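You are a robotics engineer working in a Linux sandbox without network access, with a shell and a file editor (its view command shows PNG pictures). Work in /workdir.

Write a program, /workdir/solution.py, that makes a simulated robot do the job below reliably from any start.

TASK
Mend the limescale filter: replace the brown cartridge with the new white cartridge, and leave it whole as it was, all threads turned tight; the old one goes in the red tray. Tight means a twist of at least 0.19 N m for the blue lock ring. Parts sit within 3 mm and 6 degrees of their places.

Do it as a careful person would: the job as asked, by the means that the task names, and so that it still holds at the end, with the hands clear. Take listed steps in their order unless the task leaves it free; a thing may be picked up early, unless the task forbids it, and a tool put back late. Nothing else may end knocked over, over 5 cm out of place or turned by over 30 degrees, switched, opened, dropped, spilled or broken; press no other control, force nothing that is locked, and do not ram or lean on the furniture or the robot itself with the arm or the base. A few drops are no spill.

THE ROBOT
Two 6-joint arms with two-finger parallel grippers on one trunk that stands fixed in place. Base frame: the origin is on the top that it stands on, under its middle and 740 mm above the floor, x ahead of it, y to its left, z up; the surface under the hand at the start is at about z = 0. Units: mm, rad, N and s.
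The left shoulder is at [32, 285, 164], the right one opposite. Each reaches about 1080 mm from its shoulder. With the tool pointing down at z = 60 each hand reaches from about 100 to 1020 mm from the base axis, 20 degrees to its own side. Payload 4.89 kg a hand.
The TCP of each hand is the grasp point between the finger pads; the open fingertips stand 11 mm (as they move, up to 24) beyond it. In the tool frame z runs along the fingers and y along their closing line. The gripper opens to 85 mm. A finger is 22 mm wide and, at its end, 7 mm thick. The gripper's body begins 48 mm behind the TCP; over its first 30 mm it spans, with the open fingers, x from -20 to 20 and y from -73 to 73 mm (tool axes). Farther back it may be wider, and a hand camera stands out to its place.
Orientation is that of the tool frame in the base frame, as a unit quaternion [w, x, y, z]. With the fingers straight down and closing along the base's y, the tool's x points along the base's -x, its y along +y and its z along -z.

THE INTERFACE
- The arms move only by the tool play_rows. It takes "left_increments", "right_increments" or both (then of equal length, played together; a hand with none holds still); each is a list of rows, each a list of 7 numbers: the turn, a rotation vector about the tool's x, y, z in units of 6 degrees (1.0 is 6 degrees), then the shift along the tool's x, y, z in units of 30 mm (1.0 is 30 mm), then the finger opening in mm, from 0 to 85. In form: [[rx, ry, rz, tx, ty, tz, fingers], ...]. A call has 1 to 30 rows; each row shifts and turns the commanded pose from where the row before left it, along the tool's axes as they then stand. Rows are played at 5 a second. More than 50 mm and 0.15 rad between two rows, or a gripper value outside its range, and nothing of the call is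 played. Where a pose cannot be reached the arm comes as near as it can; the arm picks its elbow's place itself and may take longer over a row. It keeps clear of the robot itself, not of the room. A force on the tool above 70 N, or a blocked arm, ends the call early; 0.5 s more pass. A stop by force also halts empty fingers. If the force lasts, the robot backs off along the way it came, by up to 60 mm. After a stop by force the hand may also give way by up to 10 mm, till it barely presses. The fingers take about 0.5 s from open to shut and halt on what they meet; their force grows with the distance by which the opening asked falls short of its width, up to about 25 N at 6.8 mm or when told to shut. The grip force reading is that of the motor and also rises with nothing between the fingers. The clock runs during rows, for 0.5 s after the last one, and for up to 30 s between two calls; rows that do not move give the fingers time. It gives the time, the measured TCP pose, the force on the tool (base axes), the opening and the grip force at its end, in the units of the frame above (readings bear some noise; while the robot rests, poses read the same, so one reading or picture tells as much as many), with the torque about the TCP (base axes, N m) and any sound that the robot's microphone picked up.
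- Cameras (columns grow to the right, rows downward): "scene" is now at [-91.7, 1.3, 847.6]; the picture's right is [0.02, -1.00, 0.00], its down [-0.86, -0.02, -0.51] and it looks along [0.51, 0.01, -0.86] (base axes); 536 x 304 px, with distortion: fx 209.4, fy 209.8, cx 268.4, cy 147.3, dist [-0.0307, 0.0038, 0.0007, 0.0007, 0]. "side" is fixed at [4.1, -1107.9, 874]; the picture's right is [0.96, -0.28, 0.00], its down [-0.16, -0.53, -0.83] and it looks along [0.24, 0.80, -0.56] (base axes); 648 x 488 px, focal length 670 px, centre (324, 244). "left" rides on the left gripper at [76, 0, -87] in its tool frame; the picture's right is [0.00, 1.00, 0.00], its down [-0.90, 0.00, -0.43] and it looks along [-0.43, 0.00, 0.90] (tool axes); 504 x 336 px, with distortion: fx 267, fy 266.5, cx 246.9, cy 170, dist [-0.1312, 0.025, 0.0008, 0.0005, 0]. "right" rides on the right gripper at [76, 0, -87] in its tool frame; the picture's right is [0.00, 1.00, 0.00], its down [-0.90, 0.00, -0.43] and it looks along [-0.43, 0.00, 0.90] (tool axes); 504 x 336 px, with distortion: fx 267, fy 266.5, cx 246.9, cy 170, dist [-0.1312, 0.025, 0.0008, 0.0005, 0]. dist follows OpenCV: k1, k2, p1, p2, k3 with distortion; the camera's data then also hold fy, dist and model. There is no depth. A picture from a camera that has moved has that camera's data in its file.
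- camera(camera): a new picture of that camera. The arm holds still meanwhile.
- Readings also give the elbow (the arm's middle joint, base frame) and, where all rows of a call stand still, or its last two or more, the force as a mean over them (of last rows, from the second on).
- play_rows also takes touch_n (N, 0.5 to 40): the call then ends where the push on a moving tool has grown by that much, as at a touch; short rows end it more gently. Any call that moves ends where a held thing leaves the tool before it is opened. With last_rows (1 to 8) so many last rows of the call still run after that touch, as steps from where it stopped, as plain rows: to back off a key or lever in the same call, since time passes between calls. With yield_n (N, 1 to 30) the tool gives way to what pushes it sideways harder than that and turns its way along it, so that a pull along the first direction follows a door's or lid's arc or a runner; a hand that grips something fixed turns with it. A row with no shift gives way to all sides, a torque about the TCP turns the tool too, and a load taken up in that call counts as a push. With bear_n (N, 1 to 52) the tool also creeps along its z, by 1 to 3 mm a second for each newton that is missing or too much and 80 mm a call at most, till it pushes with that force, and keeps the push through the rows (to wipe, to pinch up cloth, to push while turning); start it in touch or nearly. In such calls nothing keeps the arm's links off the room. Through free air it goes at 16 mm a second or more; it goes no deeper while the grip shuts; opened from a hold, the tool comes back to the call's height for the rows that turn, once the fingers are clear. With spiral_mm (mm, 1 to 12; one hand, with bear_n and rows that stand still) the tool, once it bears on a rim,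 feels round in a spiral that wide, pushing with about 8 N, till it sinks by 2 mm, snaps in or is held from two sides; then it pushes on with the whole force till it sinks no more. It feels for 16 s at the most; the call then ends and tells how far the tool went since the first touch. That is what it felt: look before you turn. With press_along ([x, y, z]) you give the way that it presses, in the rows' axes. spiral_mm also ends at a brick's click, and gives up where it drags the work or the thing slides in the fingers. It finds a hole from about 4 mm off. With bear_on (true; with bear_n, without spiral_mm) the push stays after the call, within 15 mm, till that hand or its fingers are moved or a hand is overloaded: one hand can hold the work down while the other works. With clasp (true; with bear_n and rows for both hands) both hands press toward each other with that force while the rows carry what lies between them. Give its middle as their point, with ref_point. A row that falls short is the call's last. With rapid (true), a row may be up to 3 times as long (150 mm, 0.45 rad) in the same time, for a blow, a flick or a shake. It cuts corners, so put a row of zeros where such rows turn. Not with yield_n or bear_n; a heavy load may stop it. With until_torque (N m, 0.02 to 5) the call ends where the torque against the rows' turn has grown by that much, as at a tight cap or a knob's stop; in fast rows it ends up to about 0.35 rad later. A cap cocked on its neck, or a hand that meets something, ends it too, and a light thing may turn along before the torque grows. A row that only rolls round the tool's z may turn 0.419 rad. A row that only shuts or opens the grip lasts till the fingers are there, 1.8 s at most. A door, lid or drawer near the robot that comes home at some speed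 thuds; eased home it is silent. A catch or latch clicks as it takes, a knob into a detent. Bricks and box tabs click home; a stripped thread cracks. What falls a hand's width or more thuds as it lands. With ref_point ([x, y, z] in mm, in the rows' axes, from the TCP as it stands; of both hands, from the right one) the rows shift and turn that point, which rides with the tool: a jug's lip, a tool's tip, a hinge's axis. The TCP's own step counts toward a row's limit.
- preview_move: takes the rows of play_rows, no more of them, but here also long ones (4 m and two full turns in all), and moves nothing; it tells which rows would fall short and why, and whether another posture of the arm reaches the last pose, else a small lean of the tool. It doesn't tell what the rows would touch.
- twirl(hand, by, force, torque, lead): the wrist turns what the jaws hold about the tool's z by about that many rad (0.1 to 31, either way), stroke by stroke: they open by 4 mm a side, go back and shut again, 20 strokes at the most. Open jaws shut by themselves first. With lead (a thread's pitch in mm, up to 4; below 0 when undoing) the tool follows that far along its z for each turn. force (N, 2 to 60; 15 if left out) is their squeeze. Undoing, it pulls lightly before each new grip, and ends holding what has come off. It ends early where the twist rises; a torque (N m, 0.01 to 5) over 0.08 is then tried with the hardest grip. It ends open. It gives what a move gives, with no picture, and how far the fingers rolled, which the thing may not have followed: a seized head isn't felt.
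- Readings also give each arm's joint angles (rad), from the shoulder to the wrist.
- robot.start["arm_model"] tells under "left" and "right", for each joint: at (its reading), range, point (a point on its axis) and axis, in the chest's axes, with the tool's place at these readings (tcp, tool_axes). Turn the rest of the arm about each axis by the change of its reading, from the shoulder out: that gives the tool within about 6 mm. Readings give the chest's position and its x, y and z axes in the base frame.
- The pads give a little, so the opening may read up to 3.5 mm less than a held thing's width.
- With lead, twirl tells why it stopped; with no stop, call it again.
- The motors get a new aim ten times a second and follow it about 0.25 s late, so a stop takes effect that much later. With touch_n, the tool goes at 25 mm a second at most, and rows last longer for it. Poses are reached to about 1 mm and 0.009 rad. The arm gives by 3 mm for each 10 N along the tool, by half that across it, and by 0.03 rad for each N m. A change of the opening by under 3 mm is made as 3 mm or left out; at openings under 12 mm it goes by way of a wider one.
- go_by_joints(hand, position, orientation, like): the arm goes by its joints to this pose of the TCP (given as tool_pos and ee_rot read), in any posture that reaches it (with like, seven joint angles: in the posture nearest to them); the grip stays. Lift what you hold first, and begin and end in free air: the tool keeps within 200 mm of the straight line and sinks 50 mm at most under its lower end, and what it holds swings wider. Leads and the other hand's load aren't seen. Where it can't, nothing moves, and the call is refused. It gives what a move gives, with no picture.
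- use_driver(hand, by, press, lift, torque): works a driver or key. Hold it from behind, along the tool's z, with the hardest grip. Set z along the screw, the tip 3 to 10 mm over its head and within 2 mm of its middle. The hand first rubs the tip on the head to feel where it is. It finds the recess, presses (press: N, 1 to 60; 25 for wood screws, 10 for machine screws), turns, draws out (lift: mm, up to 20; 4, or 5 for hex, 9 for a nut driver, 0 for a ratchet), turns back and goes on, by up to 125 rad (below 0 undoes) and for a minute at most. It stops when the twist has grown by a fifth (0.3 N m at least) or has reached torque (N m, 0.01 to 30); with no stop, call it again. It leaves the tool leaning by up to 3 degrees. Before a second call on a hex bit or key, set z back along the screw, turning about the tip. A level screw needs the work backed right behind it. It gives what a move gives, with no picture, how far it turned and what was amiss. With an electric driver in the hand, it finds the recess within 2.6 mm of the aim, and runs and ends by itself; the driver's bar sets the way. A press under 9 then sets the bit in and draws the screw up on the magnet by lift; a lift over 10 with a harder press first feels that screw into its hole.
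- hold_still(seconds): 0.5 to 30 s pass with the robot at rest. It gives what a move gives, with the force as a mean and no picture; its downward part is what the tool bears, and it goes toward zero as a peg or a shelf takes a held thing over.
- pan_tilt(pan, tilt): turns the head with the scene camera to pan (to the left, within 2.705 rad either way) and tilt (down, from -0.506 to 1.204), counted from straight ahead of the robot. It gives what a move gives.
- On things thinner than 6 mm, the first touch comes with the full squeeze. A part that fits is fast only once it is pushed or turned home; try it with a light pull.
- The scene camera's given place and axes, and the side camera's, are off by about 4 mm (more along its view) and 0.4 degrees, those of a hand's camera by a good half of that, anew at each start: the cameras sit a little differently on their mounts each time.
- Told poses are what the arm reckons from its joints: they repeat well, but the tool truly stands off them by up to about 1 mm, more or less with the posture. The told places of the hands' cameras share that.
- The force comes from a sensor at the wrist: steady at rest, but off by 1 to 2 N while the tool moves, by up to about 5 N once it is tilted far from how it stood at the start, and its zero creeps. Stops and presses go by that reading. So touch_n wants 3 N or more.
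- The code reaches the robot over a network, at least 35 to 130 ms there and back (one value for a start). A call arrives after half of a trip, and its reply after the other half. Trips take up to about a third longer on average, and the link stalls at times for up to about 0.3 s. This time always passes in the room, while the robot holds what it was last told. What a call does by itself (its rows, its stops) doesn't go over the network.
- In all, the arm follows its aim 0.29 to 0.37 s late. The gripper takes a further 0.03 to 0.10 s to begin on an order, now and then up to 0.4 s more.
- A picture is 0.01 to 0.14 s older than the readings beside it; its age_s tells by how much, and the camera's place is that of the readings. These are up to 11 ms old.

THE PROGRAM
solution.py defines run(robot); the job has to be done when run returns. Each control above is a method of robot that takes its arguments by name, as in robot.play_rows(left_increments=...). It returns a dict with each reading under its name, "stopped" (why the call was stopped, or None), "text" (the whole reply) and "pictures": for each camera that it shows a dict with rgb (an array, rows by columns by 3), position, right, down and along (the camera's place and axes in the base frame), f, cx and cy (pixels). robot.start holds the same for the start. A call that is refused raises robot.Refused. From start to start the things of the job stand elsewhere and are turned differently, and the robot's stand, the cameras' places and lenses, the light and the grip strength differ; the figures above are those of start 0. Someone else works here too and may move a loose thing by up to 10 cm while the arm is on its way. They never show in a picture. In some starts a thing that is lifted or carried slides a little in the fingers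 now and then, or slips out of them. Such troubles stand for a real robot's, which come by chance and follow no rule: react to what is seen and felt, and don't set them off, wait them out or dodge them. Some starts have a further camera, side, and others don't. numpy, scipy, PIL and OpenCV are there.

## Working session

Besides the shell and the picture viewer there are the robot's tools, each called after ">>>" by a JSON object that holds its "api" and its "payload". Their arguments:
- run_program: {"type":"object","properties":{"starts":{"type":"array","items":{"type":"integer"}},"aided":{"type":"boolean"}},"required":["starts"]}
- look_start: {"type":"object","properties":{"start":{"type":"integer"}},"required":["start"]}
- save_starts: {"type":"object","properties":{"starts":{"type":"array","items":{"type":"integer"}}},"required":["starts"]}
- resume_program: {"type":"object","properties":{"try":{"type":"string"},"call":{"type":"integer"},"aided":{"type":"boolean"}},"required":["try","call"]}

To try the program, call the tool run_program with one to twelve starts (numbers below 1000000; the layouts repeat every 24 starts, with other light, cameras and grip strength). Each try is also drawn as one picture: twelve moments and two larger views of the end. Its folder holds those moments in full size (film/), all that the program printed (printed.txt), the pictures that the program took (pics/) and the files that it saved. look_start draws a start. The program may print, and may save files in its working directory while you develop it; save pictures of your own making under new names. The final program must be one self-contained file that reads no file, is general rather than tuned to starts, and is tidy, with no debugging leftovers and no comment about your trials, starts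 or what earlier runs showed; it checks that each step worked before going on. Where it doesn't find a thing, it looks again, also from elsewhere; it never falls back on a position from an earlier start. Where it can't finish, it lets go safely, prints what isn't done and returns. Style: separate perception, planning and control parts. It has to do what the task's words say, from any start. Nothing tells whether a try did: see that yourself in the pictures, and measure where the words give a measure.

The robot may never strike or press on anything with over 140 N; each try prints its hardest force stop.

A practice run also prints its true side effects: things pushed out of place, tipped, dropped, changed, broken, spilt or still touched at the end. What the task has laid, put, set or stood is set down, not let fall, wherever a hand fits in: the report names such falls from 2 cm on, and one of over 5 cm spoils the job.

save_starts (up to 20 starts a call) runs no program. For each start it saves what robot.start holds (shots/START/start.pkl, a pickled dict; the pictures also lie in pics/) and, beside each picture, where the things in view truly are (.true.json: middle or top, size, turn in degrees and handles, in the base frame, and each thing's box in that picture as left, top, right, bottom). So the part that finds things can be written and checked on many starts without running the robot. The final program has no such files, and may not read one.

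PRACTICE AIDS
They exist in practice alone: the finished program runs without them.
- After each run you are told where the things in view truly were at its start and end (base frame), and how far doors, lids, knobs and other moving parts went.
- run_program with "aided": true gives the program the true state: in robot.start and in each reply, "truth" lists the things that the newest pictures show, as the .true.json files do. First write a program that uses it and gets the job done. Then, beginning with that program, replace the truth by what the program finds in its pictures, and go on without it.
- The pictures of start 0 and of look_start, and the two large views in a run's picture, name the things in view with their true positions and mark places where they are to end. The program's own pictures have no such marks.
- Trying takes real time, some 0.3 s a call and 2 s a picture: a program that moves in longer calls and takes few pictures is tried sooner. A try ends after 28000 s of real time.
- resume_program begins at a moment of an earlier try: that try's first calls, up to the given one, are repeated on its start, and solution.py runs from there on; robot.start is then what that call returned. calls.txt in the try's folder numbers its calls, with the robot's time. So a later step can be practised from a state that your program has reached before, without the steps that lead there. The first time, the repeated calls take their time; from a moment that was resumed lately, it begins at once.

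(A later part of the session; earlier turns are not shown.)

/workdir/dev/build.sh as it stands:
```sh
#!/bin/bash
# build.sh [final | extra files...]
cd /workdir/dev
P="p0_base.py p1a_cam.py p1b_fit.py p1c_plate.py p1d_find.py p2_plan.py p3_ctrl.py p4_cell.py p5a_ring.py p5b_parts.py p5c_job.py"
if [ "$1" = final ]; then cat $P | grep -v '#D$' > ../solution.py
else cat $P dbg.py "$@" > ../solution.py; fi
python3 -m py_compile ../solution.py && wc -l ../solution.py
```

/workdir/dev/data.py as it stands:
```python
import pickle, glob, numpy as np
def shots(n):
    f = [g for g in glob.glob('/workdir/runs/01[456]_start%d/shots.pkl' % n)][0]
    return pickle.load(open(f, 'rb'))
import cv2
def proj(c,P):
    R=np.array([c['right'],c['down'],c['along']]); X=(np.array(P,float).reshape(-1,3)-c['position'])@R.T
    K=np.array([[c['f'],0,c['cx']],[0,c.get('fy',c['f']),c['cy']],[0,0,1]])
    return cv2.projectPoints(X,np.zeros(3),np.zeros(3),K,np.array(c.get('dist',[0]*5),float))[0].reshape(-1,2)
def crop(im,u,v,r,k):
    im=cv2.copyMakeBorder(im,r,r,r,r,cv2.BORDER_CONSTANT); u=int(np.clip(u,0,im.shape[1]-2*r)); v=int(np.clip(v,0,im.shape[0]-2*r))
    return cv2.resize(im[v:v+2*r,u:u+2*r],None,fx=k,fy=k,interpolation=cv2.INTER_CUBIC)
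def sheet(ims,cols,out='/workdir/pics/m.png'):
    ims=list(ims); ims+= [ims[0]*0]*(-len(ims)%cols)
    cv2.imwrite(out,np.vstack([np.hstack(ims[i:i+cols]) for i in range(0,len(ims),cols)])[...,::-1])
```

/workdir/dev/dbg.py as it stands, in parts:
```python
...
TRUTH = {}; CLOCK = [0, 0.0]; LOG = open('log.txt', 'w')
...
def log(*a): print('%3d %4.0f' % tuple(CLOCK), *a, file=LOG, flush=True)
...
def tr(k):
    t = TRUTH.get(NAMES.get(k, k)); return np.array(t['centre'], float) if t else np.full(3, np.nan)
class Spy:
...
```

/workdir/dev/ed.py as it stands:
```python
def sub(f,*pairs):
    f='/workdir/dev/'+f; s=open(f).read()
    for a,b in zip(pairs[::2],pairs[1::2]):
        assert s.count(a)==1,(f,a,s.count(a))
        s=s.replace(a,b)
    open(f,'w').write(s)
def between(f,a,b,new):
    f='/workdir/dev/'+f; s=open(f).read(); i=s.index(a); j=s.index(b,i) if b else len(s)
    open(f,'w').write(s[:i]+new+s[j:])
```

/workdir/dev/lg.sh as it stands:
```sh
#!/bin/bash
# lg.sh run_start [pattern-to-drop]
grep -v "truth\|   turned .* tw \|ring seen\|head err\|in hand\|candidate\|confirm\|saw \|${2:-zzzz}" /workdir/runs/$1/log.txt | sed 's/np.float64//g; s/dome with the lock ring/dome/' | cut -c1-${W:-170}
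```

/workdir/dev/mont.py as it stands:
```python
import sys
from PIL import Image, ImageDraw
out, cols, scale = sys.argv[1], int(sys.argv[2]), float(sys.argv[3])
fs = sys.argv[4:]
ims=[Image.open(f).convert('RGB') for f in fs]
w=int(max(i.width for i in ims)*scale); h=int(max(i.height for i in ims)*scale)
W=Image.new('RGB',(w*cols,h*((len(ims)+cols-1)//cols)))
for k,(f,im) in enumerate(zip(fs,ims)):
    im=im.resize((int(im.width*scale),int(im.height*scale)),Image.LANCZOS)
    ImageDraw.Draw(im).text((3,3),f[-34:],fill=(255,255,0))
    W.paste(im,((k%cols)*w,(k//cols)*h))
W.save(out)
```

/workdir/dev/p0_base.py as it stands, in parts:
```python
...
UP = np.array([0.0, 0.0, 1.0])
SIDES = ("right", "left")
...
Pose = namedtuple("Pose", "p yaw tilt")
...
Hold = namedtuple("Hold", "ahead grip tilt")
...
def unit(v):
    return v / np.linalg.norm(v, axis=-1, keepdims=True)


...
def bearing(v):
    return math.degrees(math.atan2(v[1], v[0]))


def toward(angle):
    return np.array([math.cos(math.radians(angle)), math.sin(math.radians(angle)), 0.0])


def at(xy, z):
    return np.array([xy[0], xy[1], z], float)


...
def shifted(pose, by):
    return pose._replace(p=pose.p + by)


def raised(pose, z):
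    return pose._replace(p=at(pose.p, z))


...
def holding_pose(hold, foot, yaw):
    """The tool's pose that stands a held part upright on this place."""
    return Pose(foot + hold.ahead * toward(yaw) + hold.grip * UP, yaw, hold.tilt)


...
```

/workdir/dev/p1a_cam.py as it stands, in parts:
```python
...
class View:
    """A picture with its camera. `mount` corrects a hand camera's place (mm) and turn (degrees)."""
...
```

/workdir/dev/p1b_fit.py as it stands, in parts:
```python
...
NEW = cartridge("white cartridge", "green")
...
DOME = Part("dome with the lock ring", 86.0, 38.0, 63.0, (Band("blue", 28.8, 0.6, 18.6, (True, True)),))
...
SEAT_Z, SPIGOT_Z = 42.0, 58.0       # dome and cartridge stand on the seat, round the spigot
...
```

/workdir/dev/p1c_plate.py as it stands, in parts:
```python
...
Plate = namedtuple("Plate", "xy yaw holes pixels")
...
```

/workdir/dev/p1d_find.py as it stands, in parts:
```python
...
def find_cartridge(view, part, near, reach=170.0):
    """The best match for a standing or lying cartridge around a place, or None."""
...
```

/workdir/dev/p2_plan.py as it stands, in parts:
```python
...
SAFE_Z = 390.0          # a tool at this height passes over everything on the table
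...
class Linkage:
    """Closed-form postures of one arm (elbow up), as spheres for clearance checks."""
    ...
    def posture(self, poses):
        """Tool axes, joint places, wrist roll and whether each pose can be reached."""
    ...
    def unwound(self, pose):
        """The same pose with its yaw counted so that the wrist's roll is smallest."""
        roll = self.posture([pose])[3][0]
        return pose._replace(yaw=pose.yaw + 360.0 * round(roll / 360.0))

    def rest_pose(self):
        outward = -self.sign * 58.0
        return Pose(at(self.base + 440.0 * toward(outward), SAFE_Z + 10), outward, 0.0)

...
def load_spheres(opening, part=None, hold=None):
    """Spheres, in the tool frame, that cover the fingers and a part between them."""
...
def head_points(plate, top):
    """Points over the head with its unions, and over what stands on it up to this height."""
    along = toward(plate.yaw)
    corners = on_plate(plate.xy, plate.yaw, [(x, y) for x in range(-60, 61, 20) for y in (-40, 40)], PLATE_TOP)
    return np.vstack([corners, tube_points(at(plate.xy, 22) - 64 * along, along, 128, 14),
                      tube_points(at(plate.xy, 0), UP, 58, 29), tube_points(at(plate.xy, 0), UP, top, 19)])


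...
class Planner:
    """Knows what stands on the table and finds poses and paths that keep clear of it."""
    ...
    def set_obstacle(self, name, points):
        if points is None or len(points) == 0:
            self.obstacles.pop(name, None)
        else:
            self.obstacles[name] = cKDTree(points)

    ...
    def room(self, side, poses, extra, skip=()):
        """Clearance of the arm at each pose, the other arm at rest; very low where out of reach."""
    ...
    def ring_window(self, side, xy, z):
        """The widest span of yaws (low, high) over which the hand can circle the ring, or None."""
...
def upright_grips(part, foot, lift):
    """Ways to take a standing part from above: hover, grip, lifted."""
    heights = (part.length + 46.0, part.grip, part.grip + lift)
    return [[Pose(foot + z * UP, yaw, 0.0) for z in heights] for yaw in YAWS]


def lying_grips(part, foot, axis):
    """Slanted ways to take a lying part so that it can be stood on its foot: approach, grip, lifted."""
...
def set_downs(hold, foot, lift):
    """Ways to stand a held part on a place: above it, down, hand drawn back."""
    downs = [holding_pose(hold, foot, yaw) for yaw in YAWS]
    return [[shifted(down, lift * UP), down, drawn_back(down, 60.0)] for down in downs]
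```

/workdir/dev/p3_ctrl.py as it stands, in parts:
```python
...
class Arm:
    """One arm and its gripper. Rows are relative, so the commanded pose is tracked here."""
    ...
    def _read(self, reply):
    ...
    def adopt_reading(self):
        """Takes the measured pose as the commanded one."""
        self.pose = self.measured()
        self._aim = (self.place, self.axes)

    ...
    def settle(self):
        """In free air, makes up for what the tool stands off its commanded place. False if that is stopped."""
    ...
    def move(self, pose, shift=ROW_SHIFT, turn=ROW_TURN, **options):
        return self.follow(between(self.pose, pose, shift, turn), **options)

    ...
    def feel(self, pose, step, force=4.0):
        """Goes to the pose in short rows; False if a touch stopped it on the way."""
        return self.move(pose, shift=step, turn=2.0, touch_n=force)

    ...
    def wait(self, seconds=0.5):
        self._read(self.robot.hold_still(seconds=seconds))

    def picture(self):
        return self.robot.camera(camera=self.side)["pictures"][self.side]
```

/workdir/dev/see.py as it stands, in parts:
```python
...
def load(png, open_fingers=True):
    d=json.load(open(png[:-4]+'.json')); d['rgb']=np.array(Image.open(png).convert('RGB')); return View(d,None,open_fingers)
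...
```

>>> {"api": "run_program", "payload": {"starts": [1,2,3,4], "aided": true}}

```text
start 1: the program ran to its end; ended at 880 s after 592 calls; force stops 0; side effects: none; picture: runs/019_start1/film.png
truly, at the start (base frame, mm): limescale filter head middle [277.0, 5.0, 29.0], turned -86.0 degrees; white cartridge middle [248.0, 211.0, 46.0], turned -2.0 degrees; clear filter dome middle [277.0, 5.0, 85.0], turned -86.0 degrees; blue lock ring middle [277.0, 5.0, 52.0], turned -86.0 degrees; brown cartridge middle [277.0, 5.0, 80.0], turned -86.0 degrees; scale scrap top [237.0, -218.0, 4.0], turned -75.0 degrees; limescale filter leaflet middle [495.0, -370.0, 133.0], turned -81.0 degrees; blue pyjama top middle [499.0, 418.0, 23.0], its own corners (two of the hem, then the upper outer ends) [[410.0, 398.0, 2.0], [480.0, 339.0, 15.0], [554.0, 330.0, 11.0], [464.0, 519.0, 1.0]], the middle of its top edge [606.0, 384.0, 14.0], 24% lying open; red tray middle [237.0, -218.0, 15.0], turned -75.0 degrees; cartridge stand middle [212.0, 240.0, 10.0], turned -90.0 degrees
truly, at the end (base frame, mm): limescale filter head middle [280.0, 3.0, 29.0], turned -84.0 degrees; white cartridge middle [279.0, 4.0, 80.0], turned 13.0 degrees; clear filter dome middle [395.0, 134.0, 43.0], turned -77.0 degrees; blue lock ring middle [394.0, 134.0, 10.0], turned 46.0 degrees; brown cartridge middle [237.0, -219.0, 42.0], turned -132.0 degrees; scale scrap top [237.0, -218.0, 4.0], turned -75.0 degrees; wet flannel middle [347.0, -780.0, 35.0], its own corners [[473.0, -762.0, 23.0], [386.0, -758.0, 23.0], [200.0, -811.0, 23.0], [393.0, -874.0, 24.0]], 49% lying open; damp guest towel middle [52.0, -822.0, 35.0], its own corners [[143.0, -791.0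, 23.0], [44.0, -736.0, 23.0], [-106.0, -914.0, 23.0], [149.0, -928.0, 24.0]], 49% lying open
Stopped: the dome with the lock ring does not go onto the head. Not done: put the dome back, tighten the lock ring, clear the hands.

start 2: the program ran to its end; ended at 438 s after 317 calls; force stops 0; side effects: none; picture: runs/019_start2/film.png
truly, at the start (base frame, mm): limescale filter head middle [244.0, 21.0, 29.0], turned -117.0 degrees; white cartridge middle [185.0, 265.0, 14.0], turned 147.0 degrees; clear filter dome middle [244.0, 21.0, 85.0], turned -117.0 degrees; blue lock ring middle [244.0, 21.0, 52.0], turned -117.0 degrees; brown cartridge middle [244.0, 21.0, 80.0], turned -117.0 degrees; scale scrap top [92.0, -193.0, 4.0], turned -121.0 degrees; limescale filter leaflet middle [416.0, -358.0, 133.0], turned -90.0 degrees; blue pyjama top middle [399.0, 418.0, 23.0], its own corners (two of the hem, then the upper outer ends) [[310.0, 398.0, 2.0], [380.0, 339.0, 15.0], [454.0, 330.0, 11.0], [364.0, 519.0, 1.0]], the middle of its top edge [506.0, 384.0, 14.0], 24% lying open
truly, at the end (base frame, mm): limescale filter head middle [245.0, 21.0, 29.0], turned -117.0 degrees; white cartridge middle [185.0, 265.0, 14.0], turned 147.0 degrees; clear filter dome middle [371.0, -13.0, 43.0], turned -117.0 degrees; blue lock ring middle [371.0, -12.0, 10.0], turned -50.0 degrees; brown cartridge middle [92.0, -194.0, 42.0], turned -117.0 degrees; scale scrap top [92.0, -193.0, 4.0], turned -121.0 degrees; wet flannel middle [247.0, -780.0, 35.0], its own corners [[373.0, -762.0, 23.0], [286.0, -758.0, 23.0], [100.0, -811.0, 23.0], [293.0, -874.0, 24.0]], 49% lying open
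Stopped: no hand gets at the lying white cartridge. Not done: fit the white cartridge, put the dome back, tighten the lock ring, clear the hands.

start 3: the program ran to its end; ended at 432 s after 305 calls; force stops 0; side effects: none; picture: runs/019_start3/film.png
truly, at the start (base frame, mm): limescale filter head middle [174.0, 39.0, 29.0], turned -67.0 degrees; white cartridge middle [220.0, 312.0, 14.0], turned 27.0 degrees; clear filter dome middle [174.0, 39.0, 85.0], turned -67.0 degrees; blue lock ring middle [174.0, 39.0, 52.0], turned -67.0 degrees; brown cartridge middle [174.0, 39.0, 80.0], turned -67.0 degrees; scale scrap top [275.0, -156.0, 4.0], turned -60.0 degrees; blue pyjama top middle [499.0, 468.0, 23.0], its own corners (two of the hem, then the upper outer ends) [[410.0, 448.0, 2.0], [480.0, 389.0, 15.0], [554.0, 380.0, 11.0], [464.0, 569.0, 1.0]], the middle of its top edge [606.0, 434.0, 14.0], 24% lying open; limescale filter leaflet middle [542.0, -322.0, 133.0], turned -96.0 degrees; red tray middle [275.0, -156.0, 15.0], turned -60.0 degrees
truly, at the end (base frame, mm): limescale filter head middle [174.0, 37.0, 29.0], turned -66.0 degrees; white cartridge middle [220.0, 312.0, 14.0], turned 27.0 degrees; clear filter dome middle [299.0, 71.0, 43.0], turned -66.0 degrees; blue lock ring middle [299.0, 71.0, 10.0], turned 55.0 degrees; brown cartridge middle [273.0, -158.0, 42.0], turned -66.0 degrees; scale scrap top [275.0, -156.0, 4.0], turned -60.0 degrees; wet flannel middle [347.0, -730.0, 35.0], its own corners [[473.0, -712.0, 23.0], [386.0, -708.0, 23.0], [200.0, -761.0, 23.0], [393.0, -824.0, 24.0]], 49% lying open; damp guest towel middle [52.0, -772.0, 35.0], its own corners [[143.0, -741.0, 23.0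], [44.0, -686.0, 23.0], [-106.0, -864.0, 23.0], [149.0, -878.0, 24.0]], 49% lying open
Stopped: no hand gets at the lying white cartridge. Not done: fit the white cartridge, put the dome back, tighten the lock ring, clear the hands.

start 4: the program ran to its end; ended at 814 s after 566 calls; force stops 0; side effects: none; picture: runs/019_start4/film.png
truly, at the start (base frame, mm): limescale filter head middle [396.0, -114.0, 29.0], turned -14.0 degrees; white cartridge middle [262.0, 186.0, 46.0], turned 66.0 degrees; clear filter dome middle [396.0, -114.0, 85.0], turned -14.0 degrees; blue lock ring middle [396.0, -114.0, 52.0], turned -14.0 degrees; brown cartridge middle [396.0, -114.0, 80.0], turned -14.0 degrees; scale scrap top [287.0, -302.0, 4.0], turned -93.0 degrees; limescale filter leaflet middle [612.0, -382.0, 133.0], turned -90.0 degrees; blue pyjama top middle [549.0, 368.0, 23.0], its own corners (two of the hem, then the upper outer ends) [[460.0, 348.0, 2.0], [530.0, 289.0, 15.0], [604.0, 280.0, 11.0], [513.0, 469.0, 1.0]], the middle of its top edge [656.0, 335.0, 14.0], 24% lying open; red tray middle [287.0, -302.0, 15.0], turned -93.0 degrees; cartridge stand middle [245.0, 203.0, 10.0], turned -72.0 degrees; wet flannel middle [397.0, -830.0, 35.0], its own corners [[524.0, -812.0, 23.0], [436.0, -807.0, 23.0], [251.0, -861.0, 23.0], [443.0, -924.0, 24.0]], 49% lying open
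truly, at the end (base frame, mm): limescale filter head middle [395.0, -111.0, 29.0], turned -14.0 degrees; white cartridge middle [396.0, -111.0, 80.0], turned 70.0 degrees; clear filter dome middle [396.0, -111.0, 85.0], turned -16.0 degrees; blue lock ring middle [395.0, -111.0, 52.0], turned 90.0 degrees; brown cartridge middle [287.0, -302.0, 42.0], turned -15.0 degrees; scale scrap top [287.0, -302.0, 4.0], turned -93.0 degrees; wet flannel middle [397.0, -830.0, 35.0], its own corners [[524.0, -812.0, 23.0], [436.0, -807.0, 23.0], [251.0, -861.0, 23.0], [443.0, -924.0, 24.0]], 49% lying open; damp guest towel middle [103.0, -872.0, 35.0], its own corners [[194.0, -841.0, 23.0], [94.0, -786.0, 23.0], [-55.0, -964.0, 23.0], [199.0, -978.0, 24.0]], 49% lying open
Done.
```

```bash
cd /workdir; sed -n '/== fit the white/,$p' runs/019_start1/log.txt | sed 's/np.float64//g; s/dome with the lock ring/dome/' | cut -c1-150 | head -64; echo; dev/lg.sh 019_start4 | tail -32; grep -h "settle\|no way\|refuses\|stop " runs/019_start*/log.txt | cut -c1-160 | head -20
```

```text
332  495 == fit the white cartridge
353  518 calibrated right 5 [-0.65, 0.9, -2.77, -0.03, -0.14, -0.2] worst 0.33 err [0.1 0.9]
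355  520    preview refuses right Pose(p=array([247.8, 211.6, 133.3]), yaw=(60.0), tilt=0.0)
356  520    preview refuses right Pose(p=array([247.8, 211.6, 133.3]), yaw=(60.0), tilt=0.0)
362  532 saw white cartridge err [ 0.   0.7 -0.8] support 0.87
368  542 gripped white cartridge right w 27.7 yaw 60 [ 0.3 58.   0.1] F [1.2 0.5 1.4] off [ 0.2  0.  -0. ]
369  543       truth white cartridge [248.0, 211.0, 86.0] yaw -2.0 tilt 1
371  546       truth white cartridge [300.0, 44.0, 137.0] yaw -2.0 tilt 1
374  548 in hand white cartridge [ 0.3 58.   0.1] -> [ 1.1 57.2  0.5] true centre [ 0.9 -0.6 19.1]
374  548 head err [0.2 0.8] yaw -85.5 4
375  550       truth white cartridge [279.0, 5.0, 104.0] yaw -2.0 tilt 1
376  554       truth white cartridge [279.0, 6.0, 80.0] yaw -2.0 tilt 1
376  554 lower white cartridge short 0.0 F [1.1 0.3 1.7] off [0.2 0.1]
384  562    on head? white cartridge -0.3 sup 0.83
384  562 == put the dome back
388  568       settle [ 0.5 -0.6  1.3]
390  568 saw dome err [-1.2 -0.   0.1] support 0.98
394  576 gripped dome right w 38.0 yaw 60 [-0.2 62.9 -0.2] F [1.1 0.7 1.7] off [ 0.  -0.3 -0.1]
395  578       truth clear filter dome [408.0, 6.0, 83.0] yaw -86.0 tilt 0
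395  578       truth blue lock ring [407.0, 7.0, 49.0] yaw 2.0 tilt 0
397  580       truth clear filter dome [301.0, 45.0, 200.0] yaw -86.0 tilt 0
397  580       truth blue lock ring [300.0, 45.0, 167.0] yaw 3.0 tilt 0
399  582       truth blue lock ring [300.0, 45.0, 168.0] yaw 3.0 tilt 0
400  582 in hand dome [-0.2 62.9 -0.2] -> [-0.3 61.6 -1.1] true centre [-0.2 -0.4 20.1]
400  582 head err [0.4 0.8] yaw 94.6 4
401  584       truth clear filter dome [278.0, 6.0, 167.0] yaw -86.0 tilt 1
401  584       truth blue lock ring [278.0, 7.0, 134.0] yaw 3.0 tilt 1
402  591       truth clear filter dome [279.0, 6.0, 114.0] yaw -86.0 tilt 1
402  591       truth blue lock ring [279.0, 6.0, 81.0] yaw 3.0 tilt 1
403  595       truth clear filter dome [279.0, 6.0, 91.0] yaw -86.0 tilt 1
403  595       truth blue lock ring [278.0, 5.0, 57.0] yaw 20.0 tilt 0
403  595 lower dome short 6.8 F [ 1.8  0.8 -0.6] off [ 0.4 -0. ]
404  595 in hand dome [-0.3 61.6 -1.1] -> [-0.  60.5 -2.3] true centre [-0.3  0.  19.4]
405  598       truth white cartridge [277.0, 4.0, 80.0] yaw -2.0 tilt 0
405  598       truth clear filter dome [278.0, 5.0, 167.0] yaw -86.0 tilt 0
405  598       truth blue lock ring [278.0, 5.0, 134.0] yaw 20.0 tilt 0
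406  599       truth clear filter dome [281.0, 6.0, 167.0] yaw -86.0 tilt 1
406  599       truth blue lock ring [280.0, 6.0, 134.0] yaw 20.0 tilt 1
409  603       truth clear filter dome [281.0, 7.0, 161.0] yaw -86.0 tilt 1
409  603       truth blue lock ring [280.0, 7.0, 128.0] yaw 20.0 tilt 1
409  603 lower dome short 78.7 F [1.6 0.1 1.4] off [0.  0.4]
410  603 in hand dome [-0.  60.5 -2.3] -> [-0.2 61.6 -2. ] true centre [-0.4 -0.4 20.2]
411  604       truth clear filter dome [281.0, 7.0, 168.0] yaw -86.0 tilt 1
411  604       truth blue lock ring [280.0, 7.0, 134.0] yaw 20.0 tilt 1
412  605       truth clear filter dome [279.0, 8.0, 168.0] yaw -86.0 tilt 1
413  607       truth clear filter dome [280.0, 8.0, 161.0] yaw -86.0 tilt 1
413  607       truth blue lock ring [279.0, 8.0, 128.0] yaw 20.0 tilt 1
413  607 lower dome short 77.6 F [1.  0.6 1.7] off [0.  0.3]
414  607 in hand dome [-0.2 61.6 -2. ] -> [-0.3 61.9 -2.3] true centre [-0.2 -0.4 20.2]
415  608       truth clear filter dome [280.0, 8.0, 168.0] yaw -86.0 tilt 1
415  608       truth blue lock ring [279.0, 8.0, 135.0] yaw 20.0 tilt 1
417  610       truth clear filter dome [301.0, 46.0, 199.0] yaw -86.0 tilt 1
417  610       truth blue lock ring [301.0, 46.0, 166.0] yaw 20.0 tilt 1
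420  612 in hand dome [-0.3 61.9 -2.3] -> [-0.5 62.1 -2.3] true centre [ 0.1 -0.3 20.6]
420  612 head err [0.1 0.8] yaw 274.7 4
421  614       truth clear filter dome [278.0, 6.0, 169.0] yaw -86.0 tilt 1
421  614       truth blue lock ring [278.0, 6.0, 135.0] yaw 20.0 tilt 1
424  623       truth clear filter dome [278.0, 6.0, 115.0] yaw -86.0 tilt 1
424  623       truth blue lock ring [277.0, 6.0, 82.0] yaw 20.0 tilt 1
425  627       truth clear filter dome [278.0, 6.0, 91.0] yaw -85.0 tilt 0
425  627       truth blue lock ring [278.0, 5.0, 57.0] yaw 21.0 tilt 0
425  627 lower dome short 6.3 F [ 2.  -0.2  0.8] off [-0.  -0.2]
426  627 in hand dome [-0.5 62.1 -2.3] -> [-0.4 60.8 -3.5] true centre [-0.2 -0.5 19.4]
427  630       truth limescale filter head [276.0, 5.0, 29.0] yaw -86.0 tilt 0

161  193 ring window left 7.5 90.0
168  202 F [-3.4  3.4 18. ] w 57.1
169  203    break 0.23 [-2.7  3.8 19. ]
279  374    pull 0.7
280  376 == set the dome aside
290  388 gripped dome left w 37.2 yaw 90 [ 0.  63.6 -0.1] F [0.  0.2 0.9] off [0.6 0.  0.6]
292  394 spot [430.6  13.8   0. ]
299  403 set down dome True dz 1.3 [1.2 0.7 0.6]
301  406 == put the brown cartridge in the red tray
306  419       settle [ 2.6 -0.4  0.8]
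329  446 calibrated right 5 [-0.27, 2.1, 1.15, 0.08, 0.0, -0.02] worst 0.38 err [-0.2  0.3]
337  456 gripped brown cartridge right w 27.1 yaw 60 [-0.4 58.1  0.1] F [-1.   0.1  0.5] off [-0.5 -0.2  0.1]
351  475 set down brown cartridge True dz 0.5 [-0.8  0.2  0.5]
359  482 in tray? [ 288.9 -300.4   37.3] [ 286.5 -302.     4. ]
359  482 == fit the white cartridge
369  498 gripped white cartridge right w 27.1 yaw 60 [ 0.3 57.6  0.2] F [-0.8  0.1  0.5] off [-0.2  0.3 -0.4]
377  512 lower white cartridge short 0.2 F [-0.3  0.3  0.7] off [0.6 0.3]
383  517    on head? white cartridge -0.3 sup 0.96
383  517 == put the dome back
393  530 gripped dome right w 36.7 yaw 60 [ 0.5 63.2  0. ] F [-0.7 -0.1  0.4] off [0.3 0.4 0.2]
404  550 lower dome short 4.9 F [-0.6  0.2 -3. ] off [-0.4 -0.1]
411  565 lower dome short 11.4 F [-2.  -0.5  0.7] off [-1.1  0.1]
418  580 lower dome short 11.4 F [-1.4 -0.4 -0.6] off [-0.6 -0.5]
426  597 lower dome short 0.6 F [-0.5  0.6  0.7] off [ 0.1 -0.1]
434  605    on head? dome 7.0 sup 0.69
434  605 == tighten the lock ring
450  633       settle [-5.   0.8 -3. ]
451  634 ring window left 7.5 120.0
555  794    turned 1070 [0.0, 0.11, 0.14, 0.17, 0.09, 0.3, 0.3, 0.27, 0.28, 0.44, 0.39] twist 0.35
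560  800    on head? dome 1.0 sup 0.73
560  800 == clear the hands
565  814       settle [6.5 0.1 2.3]
 18   31       settle [ 1.5 -1.3  0.1]
 61   75       settle [-1.7 -0.4 -0.2]
121  143       settle [-1.3  0.2  0.8]
126  154       settle [ 2.7  0.4 -0.6]
141  176       settle [-2.8  1.   0.9]
146  188       settle [ 2.3  0.4 -1.2]
320  468    stop left ['left hand out of reach, approached as far as the arm can: row 4 (row 4: the arm would meet the other arm; short by 3.0 mm and 0.0 rad)']
321  470    stop left ['left hand out of reach, approached as far as the arm can: row 1 (row 1: the arm would meet the other arm; short by 29.0 mm and 0.0 rad)'
325  483       settle [-3.8  0.1 -1.3]
330  494       settle [ 3.   0.4 -1.5]
355  520    preview refuses right Pose(p=array([247.8, 211.6, 133.3]), yaw=np.float64(60.0), tilt=0.0)
356  520    preview refuses right Pose(p=array([247.8, 211.6, 133.3]), yaw=np.float64(60.0), tilt=0.0)
388  568       settle [ 0.5 -0.6  1.3]
498  765       settle [ 0.4 -0.5  2.1]
591  879       settle [-3.1 -0.1  0. ]
140  166       settle [ 0.9  0.4 -1.2]
 12   20       settle [ 1.3 -0.  -0.7]
 63   76       settle [-1.5  0.   0.8]
135  157       settle [-1.5  0.4  0.5]
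140  171       settle [-1.5  0.4  0. ]
```

```bash
cd /workdir; cat > dev/x1.py <<'E'

def run(robot):
    robot = Spy(robot)
    arm = Arm(robot, 'right'); arm.opening = 29.0
    arm.wait(); arm.picture()
    yaw = arm.pose.yaw
    H = np.array([278.6, 5.2, 0.]); hold = Hold(-0.2, 62.9, 0.0)
    for off in ((0,0),(1.5,0),(0,-2.5),(-2.5,2.5),(4,0)):
        aim = holding_pose(hold, at(H[:2] + off, SEAT_Z), yaw)
        arm.move(raised(arm.pose, aim.p[2] + 88), shift=10.)
        arm.move(shifted(aim, 84 * UP)); arm.settle()
        arm.feel(shifted(aim, -8 * UP), 1.8, 3.5)
        log('OFF', off, 'short %.1f' % (arm.place[2] - aim.p[2]), arm.force)
        for k in range(3):
            if arm.place[2] - aim.p[2] < 1.5: break
            r = robot.play_rows(right_increments=[[0,0,0,0,0,0,29.]], bear_n=8, spiral_mm=4)
            arm._read(r); arm.adopt_reading()
            log('   spiral short %.1f' % (arm.place[2] - aim.p[2]), (arm.place - aim.p)[:2], arm.force, 'tilt %.1f' % arm.pose.tilt, [l[:230] for l in r['text'].split('\n') if not l.startswith(('left', 'right_', 'time', 'chest', 'head'))])
        arm.picture(); log('   head', tr('head'), 'dome', tr('dome'), TRUTH['clear filter dome']['tilt'], 'ring', tr('ring'))
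        H = H + np.round(tr('head') - H) * (np.abs(tr('head') - H) > 1.2)
E
dev/build.sh x1.py; sed -n '398,402p' runs/019_start1/calls.txt
```

```text
1804 ../solution.py
398 581.4 s hold_still
399 582.4 s play_rows
400 582.5 s camera
401 584.4 s play_rows
402 591.1 s play_rows
```

>>> {"api": "resume_program", "payload": {"try": "019_start1", "call": 400, "aided": true}}

```text
start 1: the program ran to its end; ended at 679 s after 34 calls; force stops 0; side effects: scale bowl is still touched; picture: runs/020_start1/film.png
truly, at the start (base frame, mm): limescale filter head middle [277.0, 5.0, 29.0], turned -86.0 degrees; white cartridge middle [248.0, 211.0, 46.0], turned -2.0 degrees; clear filter dome middle [277.0, 5.0, 85.0], turned -86.0 degrees; blue lock ring middle [277.0, 5.0, 52.0], turned -86.0 degrees; brown cartridge middle [277.0, 5.0, 80.0], turned -86.0 degrees; scale scrap top [237.0, -218.0, 4.0], turned -75.0 degrees; limescale filter leaflet middle [495.0, -370.0, 133.0], turned -81.0 degrees; blue pyjama top middle [499.0, 418.0, 23.0], its own corners (two of the hem, then the upper outer ends) [[410.0, 398.0, 2.0], [480.0, 339.0, 15.0], [554.0, 330.0, 11.0], [464.0, 519.0, 1.0]], the middle of its top edge [606.0, 384.0, 14.0], 24% lying open; red tray middle [237.0, -218.0, 15.0], turned -75.0 degrees; cartridge stand middle [212.0, 240.0, 10.0], turned -90.0 degrees
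truly, at the end (base frame, mm): limescale filter head middle [276.0, 1.0, 29.0], turned -84.0 degrees; white cartridge middle [277.0, 1.0, 80.0], turned 8.0 degrees; clear filter dome middle [277.0, 1.0, 85.0], turned -83.0 degrees; blue lock ring middle [276.0, 1.0, 57.0], turned 31.0 degrees; brown cartridge middle [237.0, -219.0, 42.0], turned -132.0 degrees; scale scrap top [237.0, -218.0, 4.0], turned -75.0 degrees; red tray middle [237.0, -218.0, 15.0], turned -75.0 degrees; cartridge stand middle [212.0, 240.0, 10.0], turned -90.0 degrees; yellow soap middle [-25.0, 145.0, 11.0], turned -81.0 degrees; limescale filter leaflet middle [495.0, -370.0, 133.0], turned -81.0 degrees
```

```bash
cd /workdir; d=$(ls -d runs/020*); grep -v truth $d/log.txt | cut -c1-420
```

```text
  8  600 OFF (0, 0) short 5.6 [ 2.2  1.6 -1.2]
  9  606    spiral short -0.1 [-0.7 -2.5] [ 0.3 -0.1  7.8] tilt -0.5 ["right joints allow a turn about the tool's z of: [3.316, -2.793]", 'the right tool went since the first touch: [-0.6, -3.0, 0.2]', 'stopped in row 1 (right hand): it sank and bears again, or is held from two sides; the commanded pose is now the measured one']
 10  606    head [278.   3.  29.] dome [278.   3.  85.] 1 ring [278.   3.  57.]
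 14  620 OFF (1.5, 0) short 6.9 [ 1.  -0.1  0.4]
 15  626    spiral short -0.1 [-2.5 -0.1] [-1.4 -0.1  7.6] tilt -0.2 ["right joints allow a turn about the tool's z of: [3.142, -2.793]", 'the right tool went since the first touch: [-2.0, -1.0, -6.1]', 'stopped in row 1 (right hand): it sank and bears again, or is held from two sides; the commanded pose is now the measured one']
 16  626    head [277.   4.  29.] dome [278.   3.  85.] 0 ring [279.   3.  57.]
 20  640 OFF (0, -2.5) short 5.1 [0.9 1.3 1.6]
 21  644    spiral short 0.0 [-0.3  1.4] [0.9 2.8 6.2] tilt -0.6 ["right joints allow a turn about the tool's z of: [3.142, -2.793]", 'the right tool went since the first touch: [-0.3, 0.6, -5.2]', 'stopped in row 1 (right hand): it sank and bears again, or is held from two sides; the commanded pose is now the measured one']
 22  644    head [277.   4.  29.] dome [277.   2.  85.] 0 ring [277.   4.  57.]
 26  658 OFF (-2.5, 2.5) short 5.6 [ 2.3 -0.5  0.8]
 27  661    spiral short 0.1 [ 1.  -0.6] [ 2.6 -1.8  6.2] tilt -0.8 ["right joints allow a turn about the tool's z of: [3.142, -2.793]", 'the right tool went since the first touch: [0.4, -0.5, -5.6]', 'stopped in row 1 (right hand): it sank and bears again, or is held from two sides; the commanded pose is now the measured one']
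 28  661    head [276.   3.  29.] dome [275.   5.  86.] 2 ring [276.   3.  57.]
 32  674 OFF (4, 0) short 15.8 [-0.1  0.4 -0.7]
 33  678    spiral short -0.2 [-3.2 -1.1] [-1.1 -0.2  4.5] tilt 0.1 ["right joints allow a turn about the tool's z of: [3.142, -2.793]", 'the right tool went since the first touch: [-2.4, -1.3, -11.2]', 'stopped in row 1 (right hand): it sank and bears again, or is held from two sides; the commanded pose is now the measured one']
 34  678    head [276.   1.  29.] dome [277.   1.  85.] 1 ring [276.   1.  57.]
```

```bash
cd /workdir; sed -n '/set down brown/,/== fit the white/p' runs/019_start1/log.txt | cut -c1-190; cat > dev/t_g.py <<'E'
import sys,pickle; sys.path.insert(0,'/workdir/dev')
from see import *
exec(open('/workdir/dev/p2_plan.py').read())
st=pickle.load(open(glob.glob('/workdir/shots/*/start.pkl')[0],'rb'))
REST=[58.]
def rest_pose(self):
    outward=-self.sign*REST[0]
    return Pose(at(self.base + 440.0 * toward(outward), SAFE_Z + 10), outward, 0.0)
Linkage.rest_pose=rest_pose
for n in (2,3,6,8,9,14,15,16,20,21,22):
    T={**shots(n)[0]['truth'],**shots(n)[-1]['truth']}; pl=Planner(st)
    H=T['limescale filter head']; pl.set_obstacle('head',head_points(Plate(np.array(H['centre'][:2]),H['yaw'],0,0),58))
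    t=T['white cartridge']; W=np.array(t['centre'],float)
    if t['tilt']>20:
        ax=toward(t['yaw']); opts={'lie':lying_grips(NEW,W-38*ax,ax),'rev':lying_grips(NEW,W+38*ax,-ax),'vert':[[Pose(at(W,z),t['yaw']+k,0.) for z in (100,24)] for k in (0,180)]}
    else: opts={'up':upright_grips(NEW,W-38*UP,40.)}
    for k,o in opts.items():
        s=''
        for side,rest in (('left',58),('right',58),('right',10),('right',150)):
            REST[0]=rest; link=pl.links[side]
            r=[pl.room(side,[q._replace(yaw=q.yaw+link.unwound(p[0]).yaw-p[0].yaw) for q in p],load_spheres(54)).min() for p in o]
            s+=' %s%d %s'%(side[0],rest,np.clip(r if len(r)<8 else sorted(r)[-1:-10:-4],-99,99).round().astype(int).tolist())
        print(n,W[:2].astype(int),k,s)
l=pl.links['left']; print(l.upper_offset,l.fore_offset,l.wrist_offset,l.upper,l.fore,l.hand,l.wrist, st['arm_model']['left']['range'])
E
python3 dev/t_g.py
```

```text
315  462 set down brown cartridge True dz 0.2 [ 0.1 -0.3 -0.2]
320  468    stop left ['left hand out of reach, approached as far as the arm can: row 4 (row 4: the arm would meet the other arm; short by 3.0 mm and 0.0 rad)'] [ 238.4 -217.7  216.9] [-0.3 
321  470    stop left ['left hand out of reach, approached as far as the arm can: row 1 (row 1: the arm would meet the other arm; short by 29.0 mm and 0.0 rad)'] [ 238.5 -217.8  216.7] [-0.2
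325  483       settle [-3.8  0.1 -1.3]
330  494       settle [ 3.   0.4 -1.5]
332  495 in tray? [ 237.5 -219.3   37.7] [ 236.4 -216.3    4. ]
332  495 == fit the white cartridge
2 [185 265] lie  l58 [-99, -99, -99, -99, -99] r58 [-58, -55, -47, -60, -65] r10 [-99, -99, -99, -99, -99] r150 [-42, -41, -25, -59, -65]
2 [185 265] rev  l58 [-99, 49, 33, 41, 36] r58 [7, 0, -7, 16, 23] r10 [-7, -26, -43, -15, 5] r150 [46, 49, 50, 41, 36]
2 [185 265] vert  l58 [-99, -99] r58 [-29, -29] r10 [-65, -80] r150 [47, 18]
3 [220 312] lie  l58 [-99, -99, 13, 41, 36] r58 [-64, -74, -82, -99, -99] r10 [28, 8, -10, -99, -99] r150 [46, 49, 50, -99, -99]
3 [220 312] rev  l58 [-99, -99, -99, -99, -99] r58 [-39, -45, -53, -32, -26] r10 [-99, -99, -77, -86, -84] r150 [11, 13, 19, 10, 2]
3 [220 312] vert  l58 [-99, -99] r58 [-76, -76] r10 [-68, -43] r150 [37, 37]
6 [384 296] lie  l58 [46, 49, 50, 41, 36] r58 [46, 49, 50, 41, 36] r10 [46, 49, 50, 41, 36] r150 [46, 49, 50, 41, 36]
6 [384 296] rev  l58 [-99, -99, 20, -99, -99] r58 [-90, -67, -41, -99, -99] r10 [-44, -2, 42, -90, -99] r150 [33, 49, 50, 4, -30]
6 [384 296] vert  l58 [47, 47] r58 [15, 47] r10 [47, 47] r150 [47, 47]
8 [350 274] lie  l58 [-99, -99, -99, 41, 36] r58 [46, 49, 50, 41, 36] r10 [46, 49, 50, 41, 36] r150 [46, 49, 50, 41, 36]
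8 [350 274] rev  l58 [-99, -99, -99, -99, -99] r58 [-75, -67, -29, -69, -59] r10 [-63, -33, -11, -99, -99] r150 [43, 49, 50, 12, -27]
8 [350 274] vert  l58 [47, 47] r58 [8, 39] r10 [40, 47] r150 [47, 47]
9 [112 120] up  l58 [50, 44, 43] r58 [34, 34, 34] r10 [28, 25, 18] r150 [34, 34, 34]
14 [ 310 -118] lie  l58 [46, 49, 50, 41, 36] r58 [-99, -99, -99, 41, 36] r10 [-99, -99, -99, 41, 36] r150 [-99, -99, -99, 41, 36]
14 [ 310 -118] rev  l58 [0, 28, 50, -6, -3] r58 [-99, 23, 50, -99, -99] r10 [-99, 23, 50, -99, -99] r150 [-99, 23, 50, -99, -99]
14 [ 310 -118] vert  l58 [47, 47] r58 [47, -99] r10 [47, -99] r150 [47, -99]
15 [227 228] lie  l58 [-99, -99, -99, -26, -30] r58 [-99, -99, -99, -99, -99] r10 [-99, -99, -99, -99, -99] r150 [-99, -99, -99, -99, -99]
15 [227 228] rev  l58 [46, 49, 42, 28, 21] r58 [15, 49, 50, -99, -99] r10 [-14, -20, -26, -99, -99] r150 [15, 49, 50, -99, -99]
15 [227 228] vert  l58 [10, 10] r58 [14, -99] r10 [-42, -99] r150 [47, -99]
16 [152 219] up  l58 [21, 21, 21] r58 [16, 16, 16] r10 [-54, -66, -71] r150 [81, 69, 64]
20 [112 113] lie  l58 [-99, 13, 23, -99, -73] r58 [-29, -36, -21, -39, -73] r10 [-29, -36, -21, -39, -73] r150 [-29, -36, -21, -39, -73]
20 [112 113] rev  l58 [-3, 15, 32, 4, -4] r58 [-3, 15, 32, 4, -4] r10 [-3, 15, 32, 4, -4] r150 [-3, 15, 32, 4, -4]
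20 [112 113] vert  l58 [25, 25] r58 [25, 25] r10 [20, 20] r150 [25, 25]
21 [293 182] lie  l58 [46, 49, 50, 40, 34] r58 [46, 49, 50, 41, 34] r10 [46, 49, 50, 41, 34] r150 [46, 49, 50, 41, 34]
21 [293 182] rev  l58 [-99, 20, 38, -99, -99] r58 [-18, -4, 9, -99, -99] r10 [14, 15, 21, -99, -99] r150 [46, 49, 50, -99, -99]
21 [293 182] vert  l58 [47, 47] r58 [47, 47] r10 [46, 46] r150 [47, 47]
22 [196 276] up  l58 [13, 6, 3] r58 [-44, -44, -44] r10 [-57, -65, -74] r150 [59, 50, 48]
137.99803000000003 7.023450000000002 133.97508 425.06754350601176 391.9602527488461 241.97381 100.08104353015068 [[-2.96706, 2.96706], [-1.65806, 1.95477], [0.0, 0.0], [0.03491, 2.86234], [-1.15192, 4.76475], [-2.96706, 2.96706], [-3.05433, 3.05433]]
```

```bash
cd /workdir; ls shots | tr '\n' ' '; ls shots/*/pics/*side.png | tr '\n' ' '; python3 dev/mont.py pics/m.png 3 0.62 $(ls shots/{0,2,3,9,11,14,16,20,22}/pics/*side.png 2>/dev/null | head -5) shots/14/pics/000_scene.png
```

```text
0 1 10 11 12 13 14 15 16 17 18 19 2 20 21 22 23 3 4 5 6 7 8 9 shots/0/pics/000_side.png shots/1/pics/000_side.png shots/10/pics/000_side.png shots/11/pics/000_side.png shots/12/pics/000_side.png shots/13/pics/000_side.png shots/14/pics/000_side.png shots/15/pics/000_side.png shots/16/pics/000_side.png shots/17/pics/000_side.png shots/18/pics/000_side.png shots/19/pics/000_side.png shots/2/pics/000_side.png shots/20/pics/000_side.png shots/21/pics/000_side.png shots/22/pics/000_side.png shots/23/pics/000_side.png shots/3/pics/000_side.png shots/4/pics/000_side.png shots/5/pics/000_side.png shots/6/pics/000_side.png shots/7/pics/000_side.png shots/8/pics/000_side.png shots/9/pics/000_side.png 
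```

View /workdir/pics/m.png

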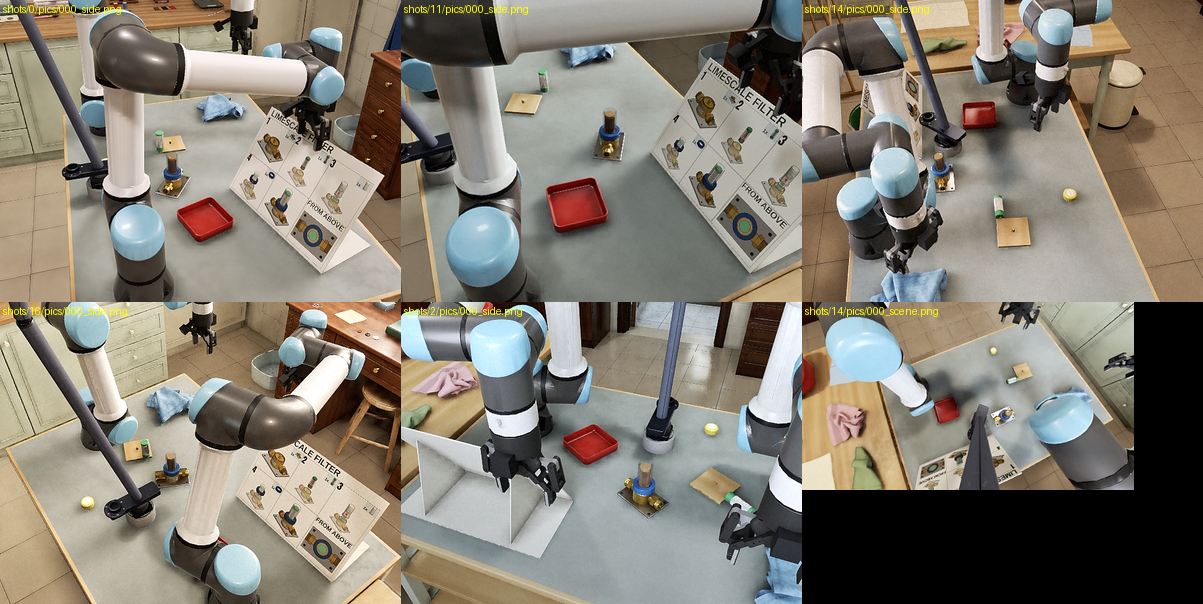

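```bash
cd /workdir/dev; python3 - <<'E'
from ed import *
sub('p2_plan.py','''        outward = -self.sign * 58.0
        return Pose(at(self.base + 440.0 * toward(outward), SAFE_Z + 10), outward, 0.0)''','''        """High up and swung back, which turns the shoulder away from the table's middle."""
        outward = -self.sign * 135.0
        return Pose(at(self.base + 350.0 * toward(outward), SAFE_Z + 10), outward, 0.0)''')
E
cat > t_g.py <<'E'
import sys,pickle; sys.path.insert(0,'/workdir/dev')
from see import *
exec(open('/workdir/dev/p2_plan.py').read())
st=pickle.load(open('/workdir/shots/0/start.pkl','rb'))
pl=Planner(st)
for s in SIDES:
    l=pl.links[s]; r=l.rest_pose(); j=l.posture([r])[2]
    j0=l.posture([Pose(np.array(st[s+'_tool_pos']),0.,0.)])[2]
    print(s,l.base,'rest',r,'heading',bearing(np.cross(j['inward'][0],UP)*l.sign),'start heading',bearing(np.cross(j0['inward'][0],UP)*l.sign),st[s+'_joint angles'][0]*57.3,'room',pl.room(s,[r],load_spheres(85)))
for n in range(24):
    S=shots(n); T={**S[0]['truth'],**S[-1]['truth']}; pl=Planner(st)
    H=T['limescale filter head']; pl.set_obstacle('head',head_points(Plate(np.array(H['centre'][:2]),H['yaw'],0,0),58))
    t=T['white cartridge']; W=np.array(t['centre'],float)
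    if t['tilt']>20:
        v=[View(s['pic']) for s in S if s['tag'] in('cart_hi','cart')]
        f=[x for x in (find_cartridge(u,NEW,W) for u in v) if x]; ax=unit(f[0].axis*(1,1,0)) if f else toward(t['yaw'])
        opts={'lie' if f else 'lie?':lying_grips(NEW,W-38*ax,ax),'vert':[[Pose(at(W,z),t['yaw']+k,0.) for z in (100,24)] for k in (0,180)]}
    else: opts={'up':upright_grips(NEW,W-38*UP,40.)}
    opts['tray']=set_downs(Hold(0,58,0),at(T['red tray']['centre'],4),50.); opts['head']=upright_grips(DOME,at(H['centre'],42),96.)
    s=''
    for k,o in opts.items():
        s+=' | '+k
        for side in SIDES:
            link=pl.links[side]
            r=[pl.room(side,[q._replace(yaw=q.yaw+link.unwound(p[0]).yaw-p[0].yaw) for q in p],load_spheres(54),('head',) if k=='head' else ()).min() for p in o]
            s+=' %s%s'%(side[0],np.clip(r if len(r)<8 else sorted(r)[-1:-6:-4],-99,99).round().astype(int).tolist())
    print(n,s.replace(', ',','),'| ring',[ (lambda w: w and int(w[1]-w[0]))(pl.ring_window(sd,H['centre'][:2],52)) for sd in SIDES])
E
python3 t_g.py
```

```text
right [  60.  -420.   164.1] rest Pose(p=array([-187.49, -667.49,  400.  ]), yaw=-135.0, tilt=0.0) heading -157.51955583741153 start heading 2.5659011913161778 2.5212 room [48.]
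left [ 60.  420.  164.1] rest Pose(p=array([-187.49,  667.49,  400.  ]), yaw=135.0, tilt=0.0) heading 157.50272851785576 start heading -11.792051501101314 11.803799999999999 room [48.]
0  | up r[89,89] l[64,64] | tray r[57,57] l[85,85] | head r[99,99] l[99,96] | ring [135, 135]
1  | up r[89,89] l[56,56] | tray r[45,45] l[85,85] | head r[99,99] l[99,99] | ring [135, 135]
2  | lie r[-99,-99,30,-99,-99] l[-99,-99,-99,-47,-43] | vert r[47,18] l[-99,-99] | tray r[22,22] l[49,49] | head r[99,99] l[99,99] | ring [135, 135]
3  | lie r[-99,-38,-18,-99,-99] l[-99,-99,-99,-99,-99] | vert r[37,37] l[-99,-99] | tray r[85,85] l[85,85] | head r[64,55] l[64,55] | ring [135, 135]
4  | up r[89,89] l[75,75] | tray r[37,37] l[72,72] | head r[99,99] l[99,99] | ring [135, 135]
5  | up r[89,89] l[64,64] | tray r[11,11] l[64,54] | head r[99,99] l[99,99] | ring [135, 135]
6  | lie r[-99,-99,-99,-99,-99] l[46,49,50,41,36] | vert r[47,47] l[47,47] | tray r[82,82] l[85,85] | head r[99,99] l[99,99] | ring [135, 135]
7  | up r[89,85] l[66,66] | tray r[85,85] l[85,85] | head r[99,95] l[99,99] | ring [135, 135]
8  | lie r[-99,-99,50,-99,-99] l[46,49,50,41,36] | vert r[47,47] l[47,47] | tray r[85,85] l[85,85] | head r[99,99] l[99,99] | ring [135, 135]
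9  | up r[34,34] l[50,44] | tray r[-99,-99] l[30,22] | head r[35,19] l[35,19] | ring [112, 135]
10  | up r[89,89] l[70,70] | tray r[65,65] l[85,85] | head r[99,99] l[99,99] | ring [135, 135]
11  | up r[81,81] l[81,81] | tray r[46,46] l[85,85] | head r[99,99] l[99,99] | ring [135, 135]
12  | up r[89,89] l[65,65] | tray r[51,51] l[85,85] | head r[99,99] l[99,99] | ring [135, 135]
13  | up r[80,80] l[35,35] | tray r[80,80] l[85,85] | head r[99,99] l[99,99] | ring [135, 135]
14  | lie r[46,49,50,25,12] l[46,49,50,-99,-99] | vert r[47,-99] l[47,47] | tray r[6,6] l[25,25] | head r[62,53] l[14,14] | ring [60, 90]
15  | lie r[16,23,39,-3,-15] l[-99,-99,-99,-99,-99] | vert r[47,-99] l[10,10] | tray r[50,50] l[85,85] | head r[99,99] l[99,99] | ring [135, 135]
16  | up r[81,69] l[21,21] | tray r[-99,-99] l[49,46] | head r[75,60] l[75,71] | ring [135, 135]
17  | up r[83,83] l[44,44] | tray r[20,20] l[64,64] | head r[99,99] l[99,96] | ring [135, 135]
18  | up r[85,85] l[28,28] | tray r[28,28] l[83,83] | head r[99,94] l[99,99] | ring [135, 135]
19  | up r[72,72] l[23,23] | tray r[13,13] l[56,56] | head r[99,99] l[99,99] | ring [135, 135]
20  | lie r[-30,-25,-35,-99,-99] l[-30,-25,-35,-53,-56] | vert r[25,25] l[25,25] | tray r[-99,-99] l[48,42] | head r[99,99] l[99,99] | ring [135, 135]
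21  | lie r[46,49,50,41,36] l[-99,49,50,41,36] | vert r[47,47] l[47,47] | tray r[28,28] l[69,69] | head r[57,44] l[57,44] | ring [135, 135]
22  | up r[59,50] l[13,6] | tray r[80,80] l[85,85] | head r[99,97] l[99,99] | ring [135, 135]
23  | up r[57,57] l[18,18] | tray r[32,32] l[85,85] | head r[99,99] l[99,99] | ring [135, 135]
```

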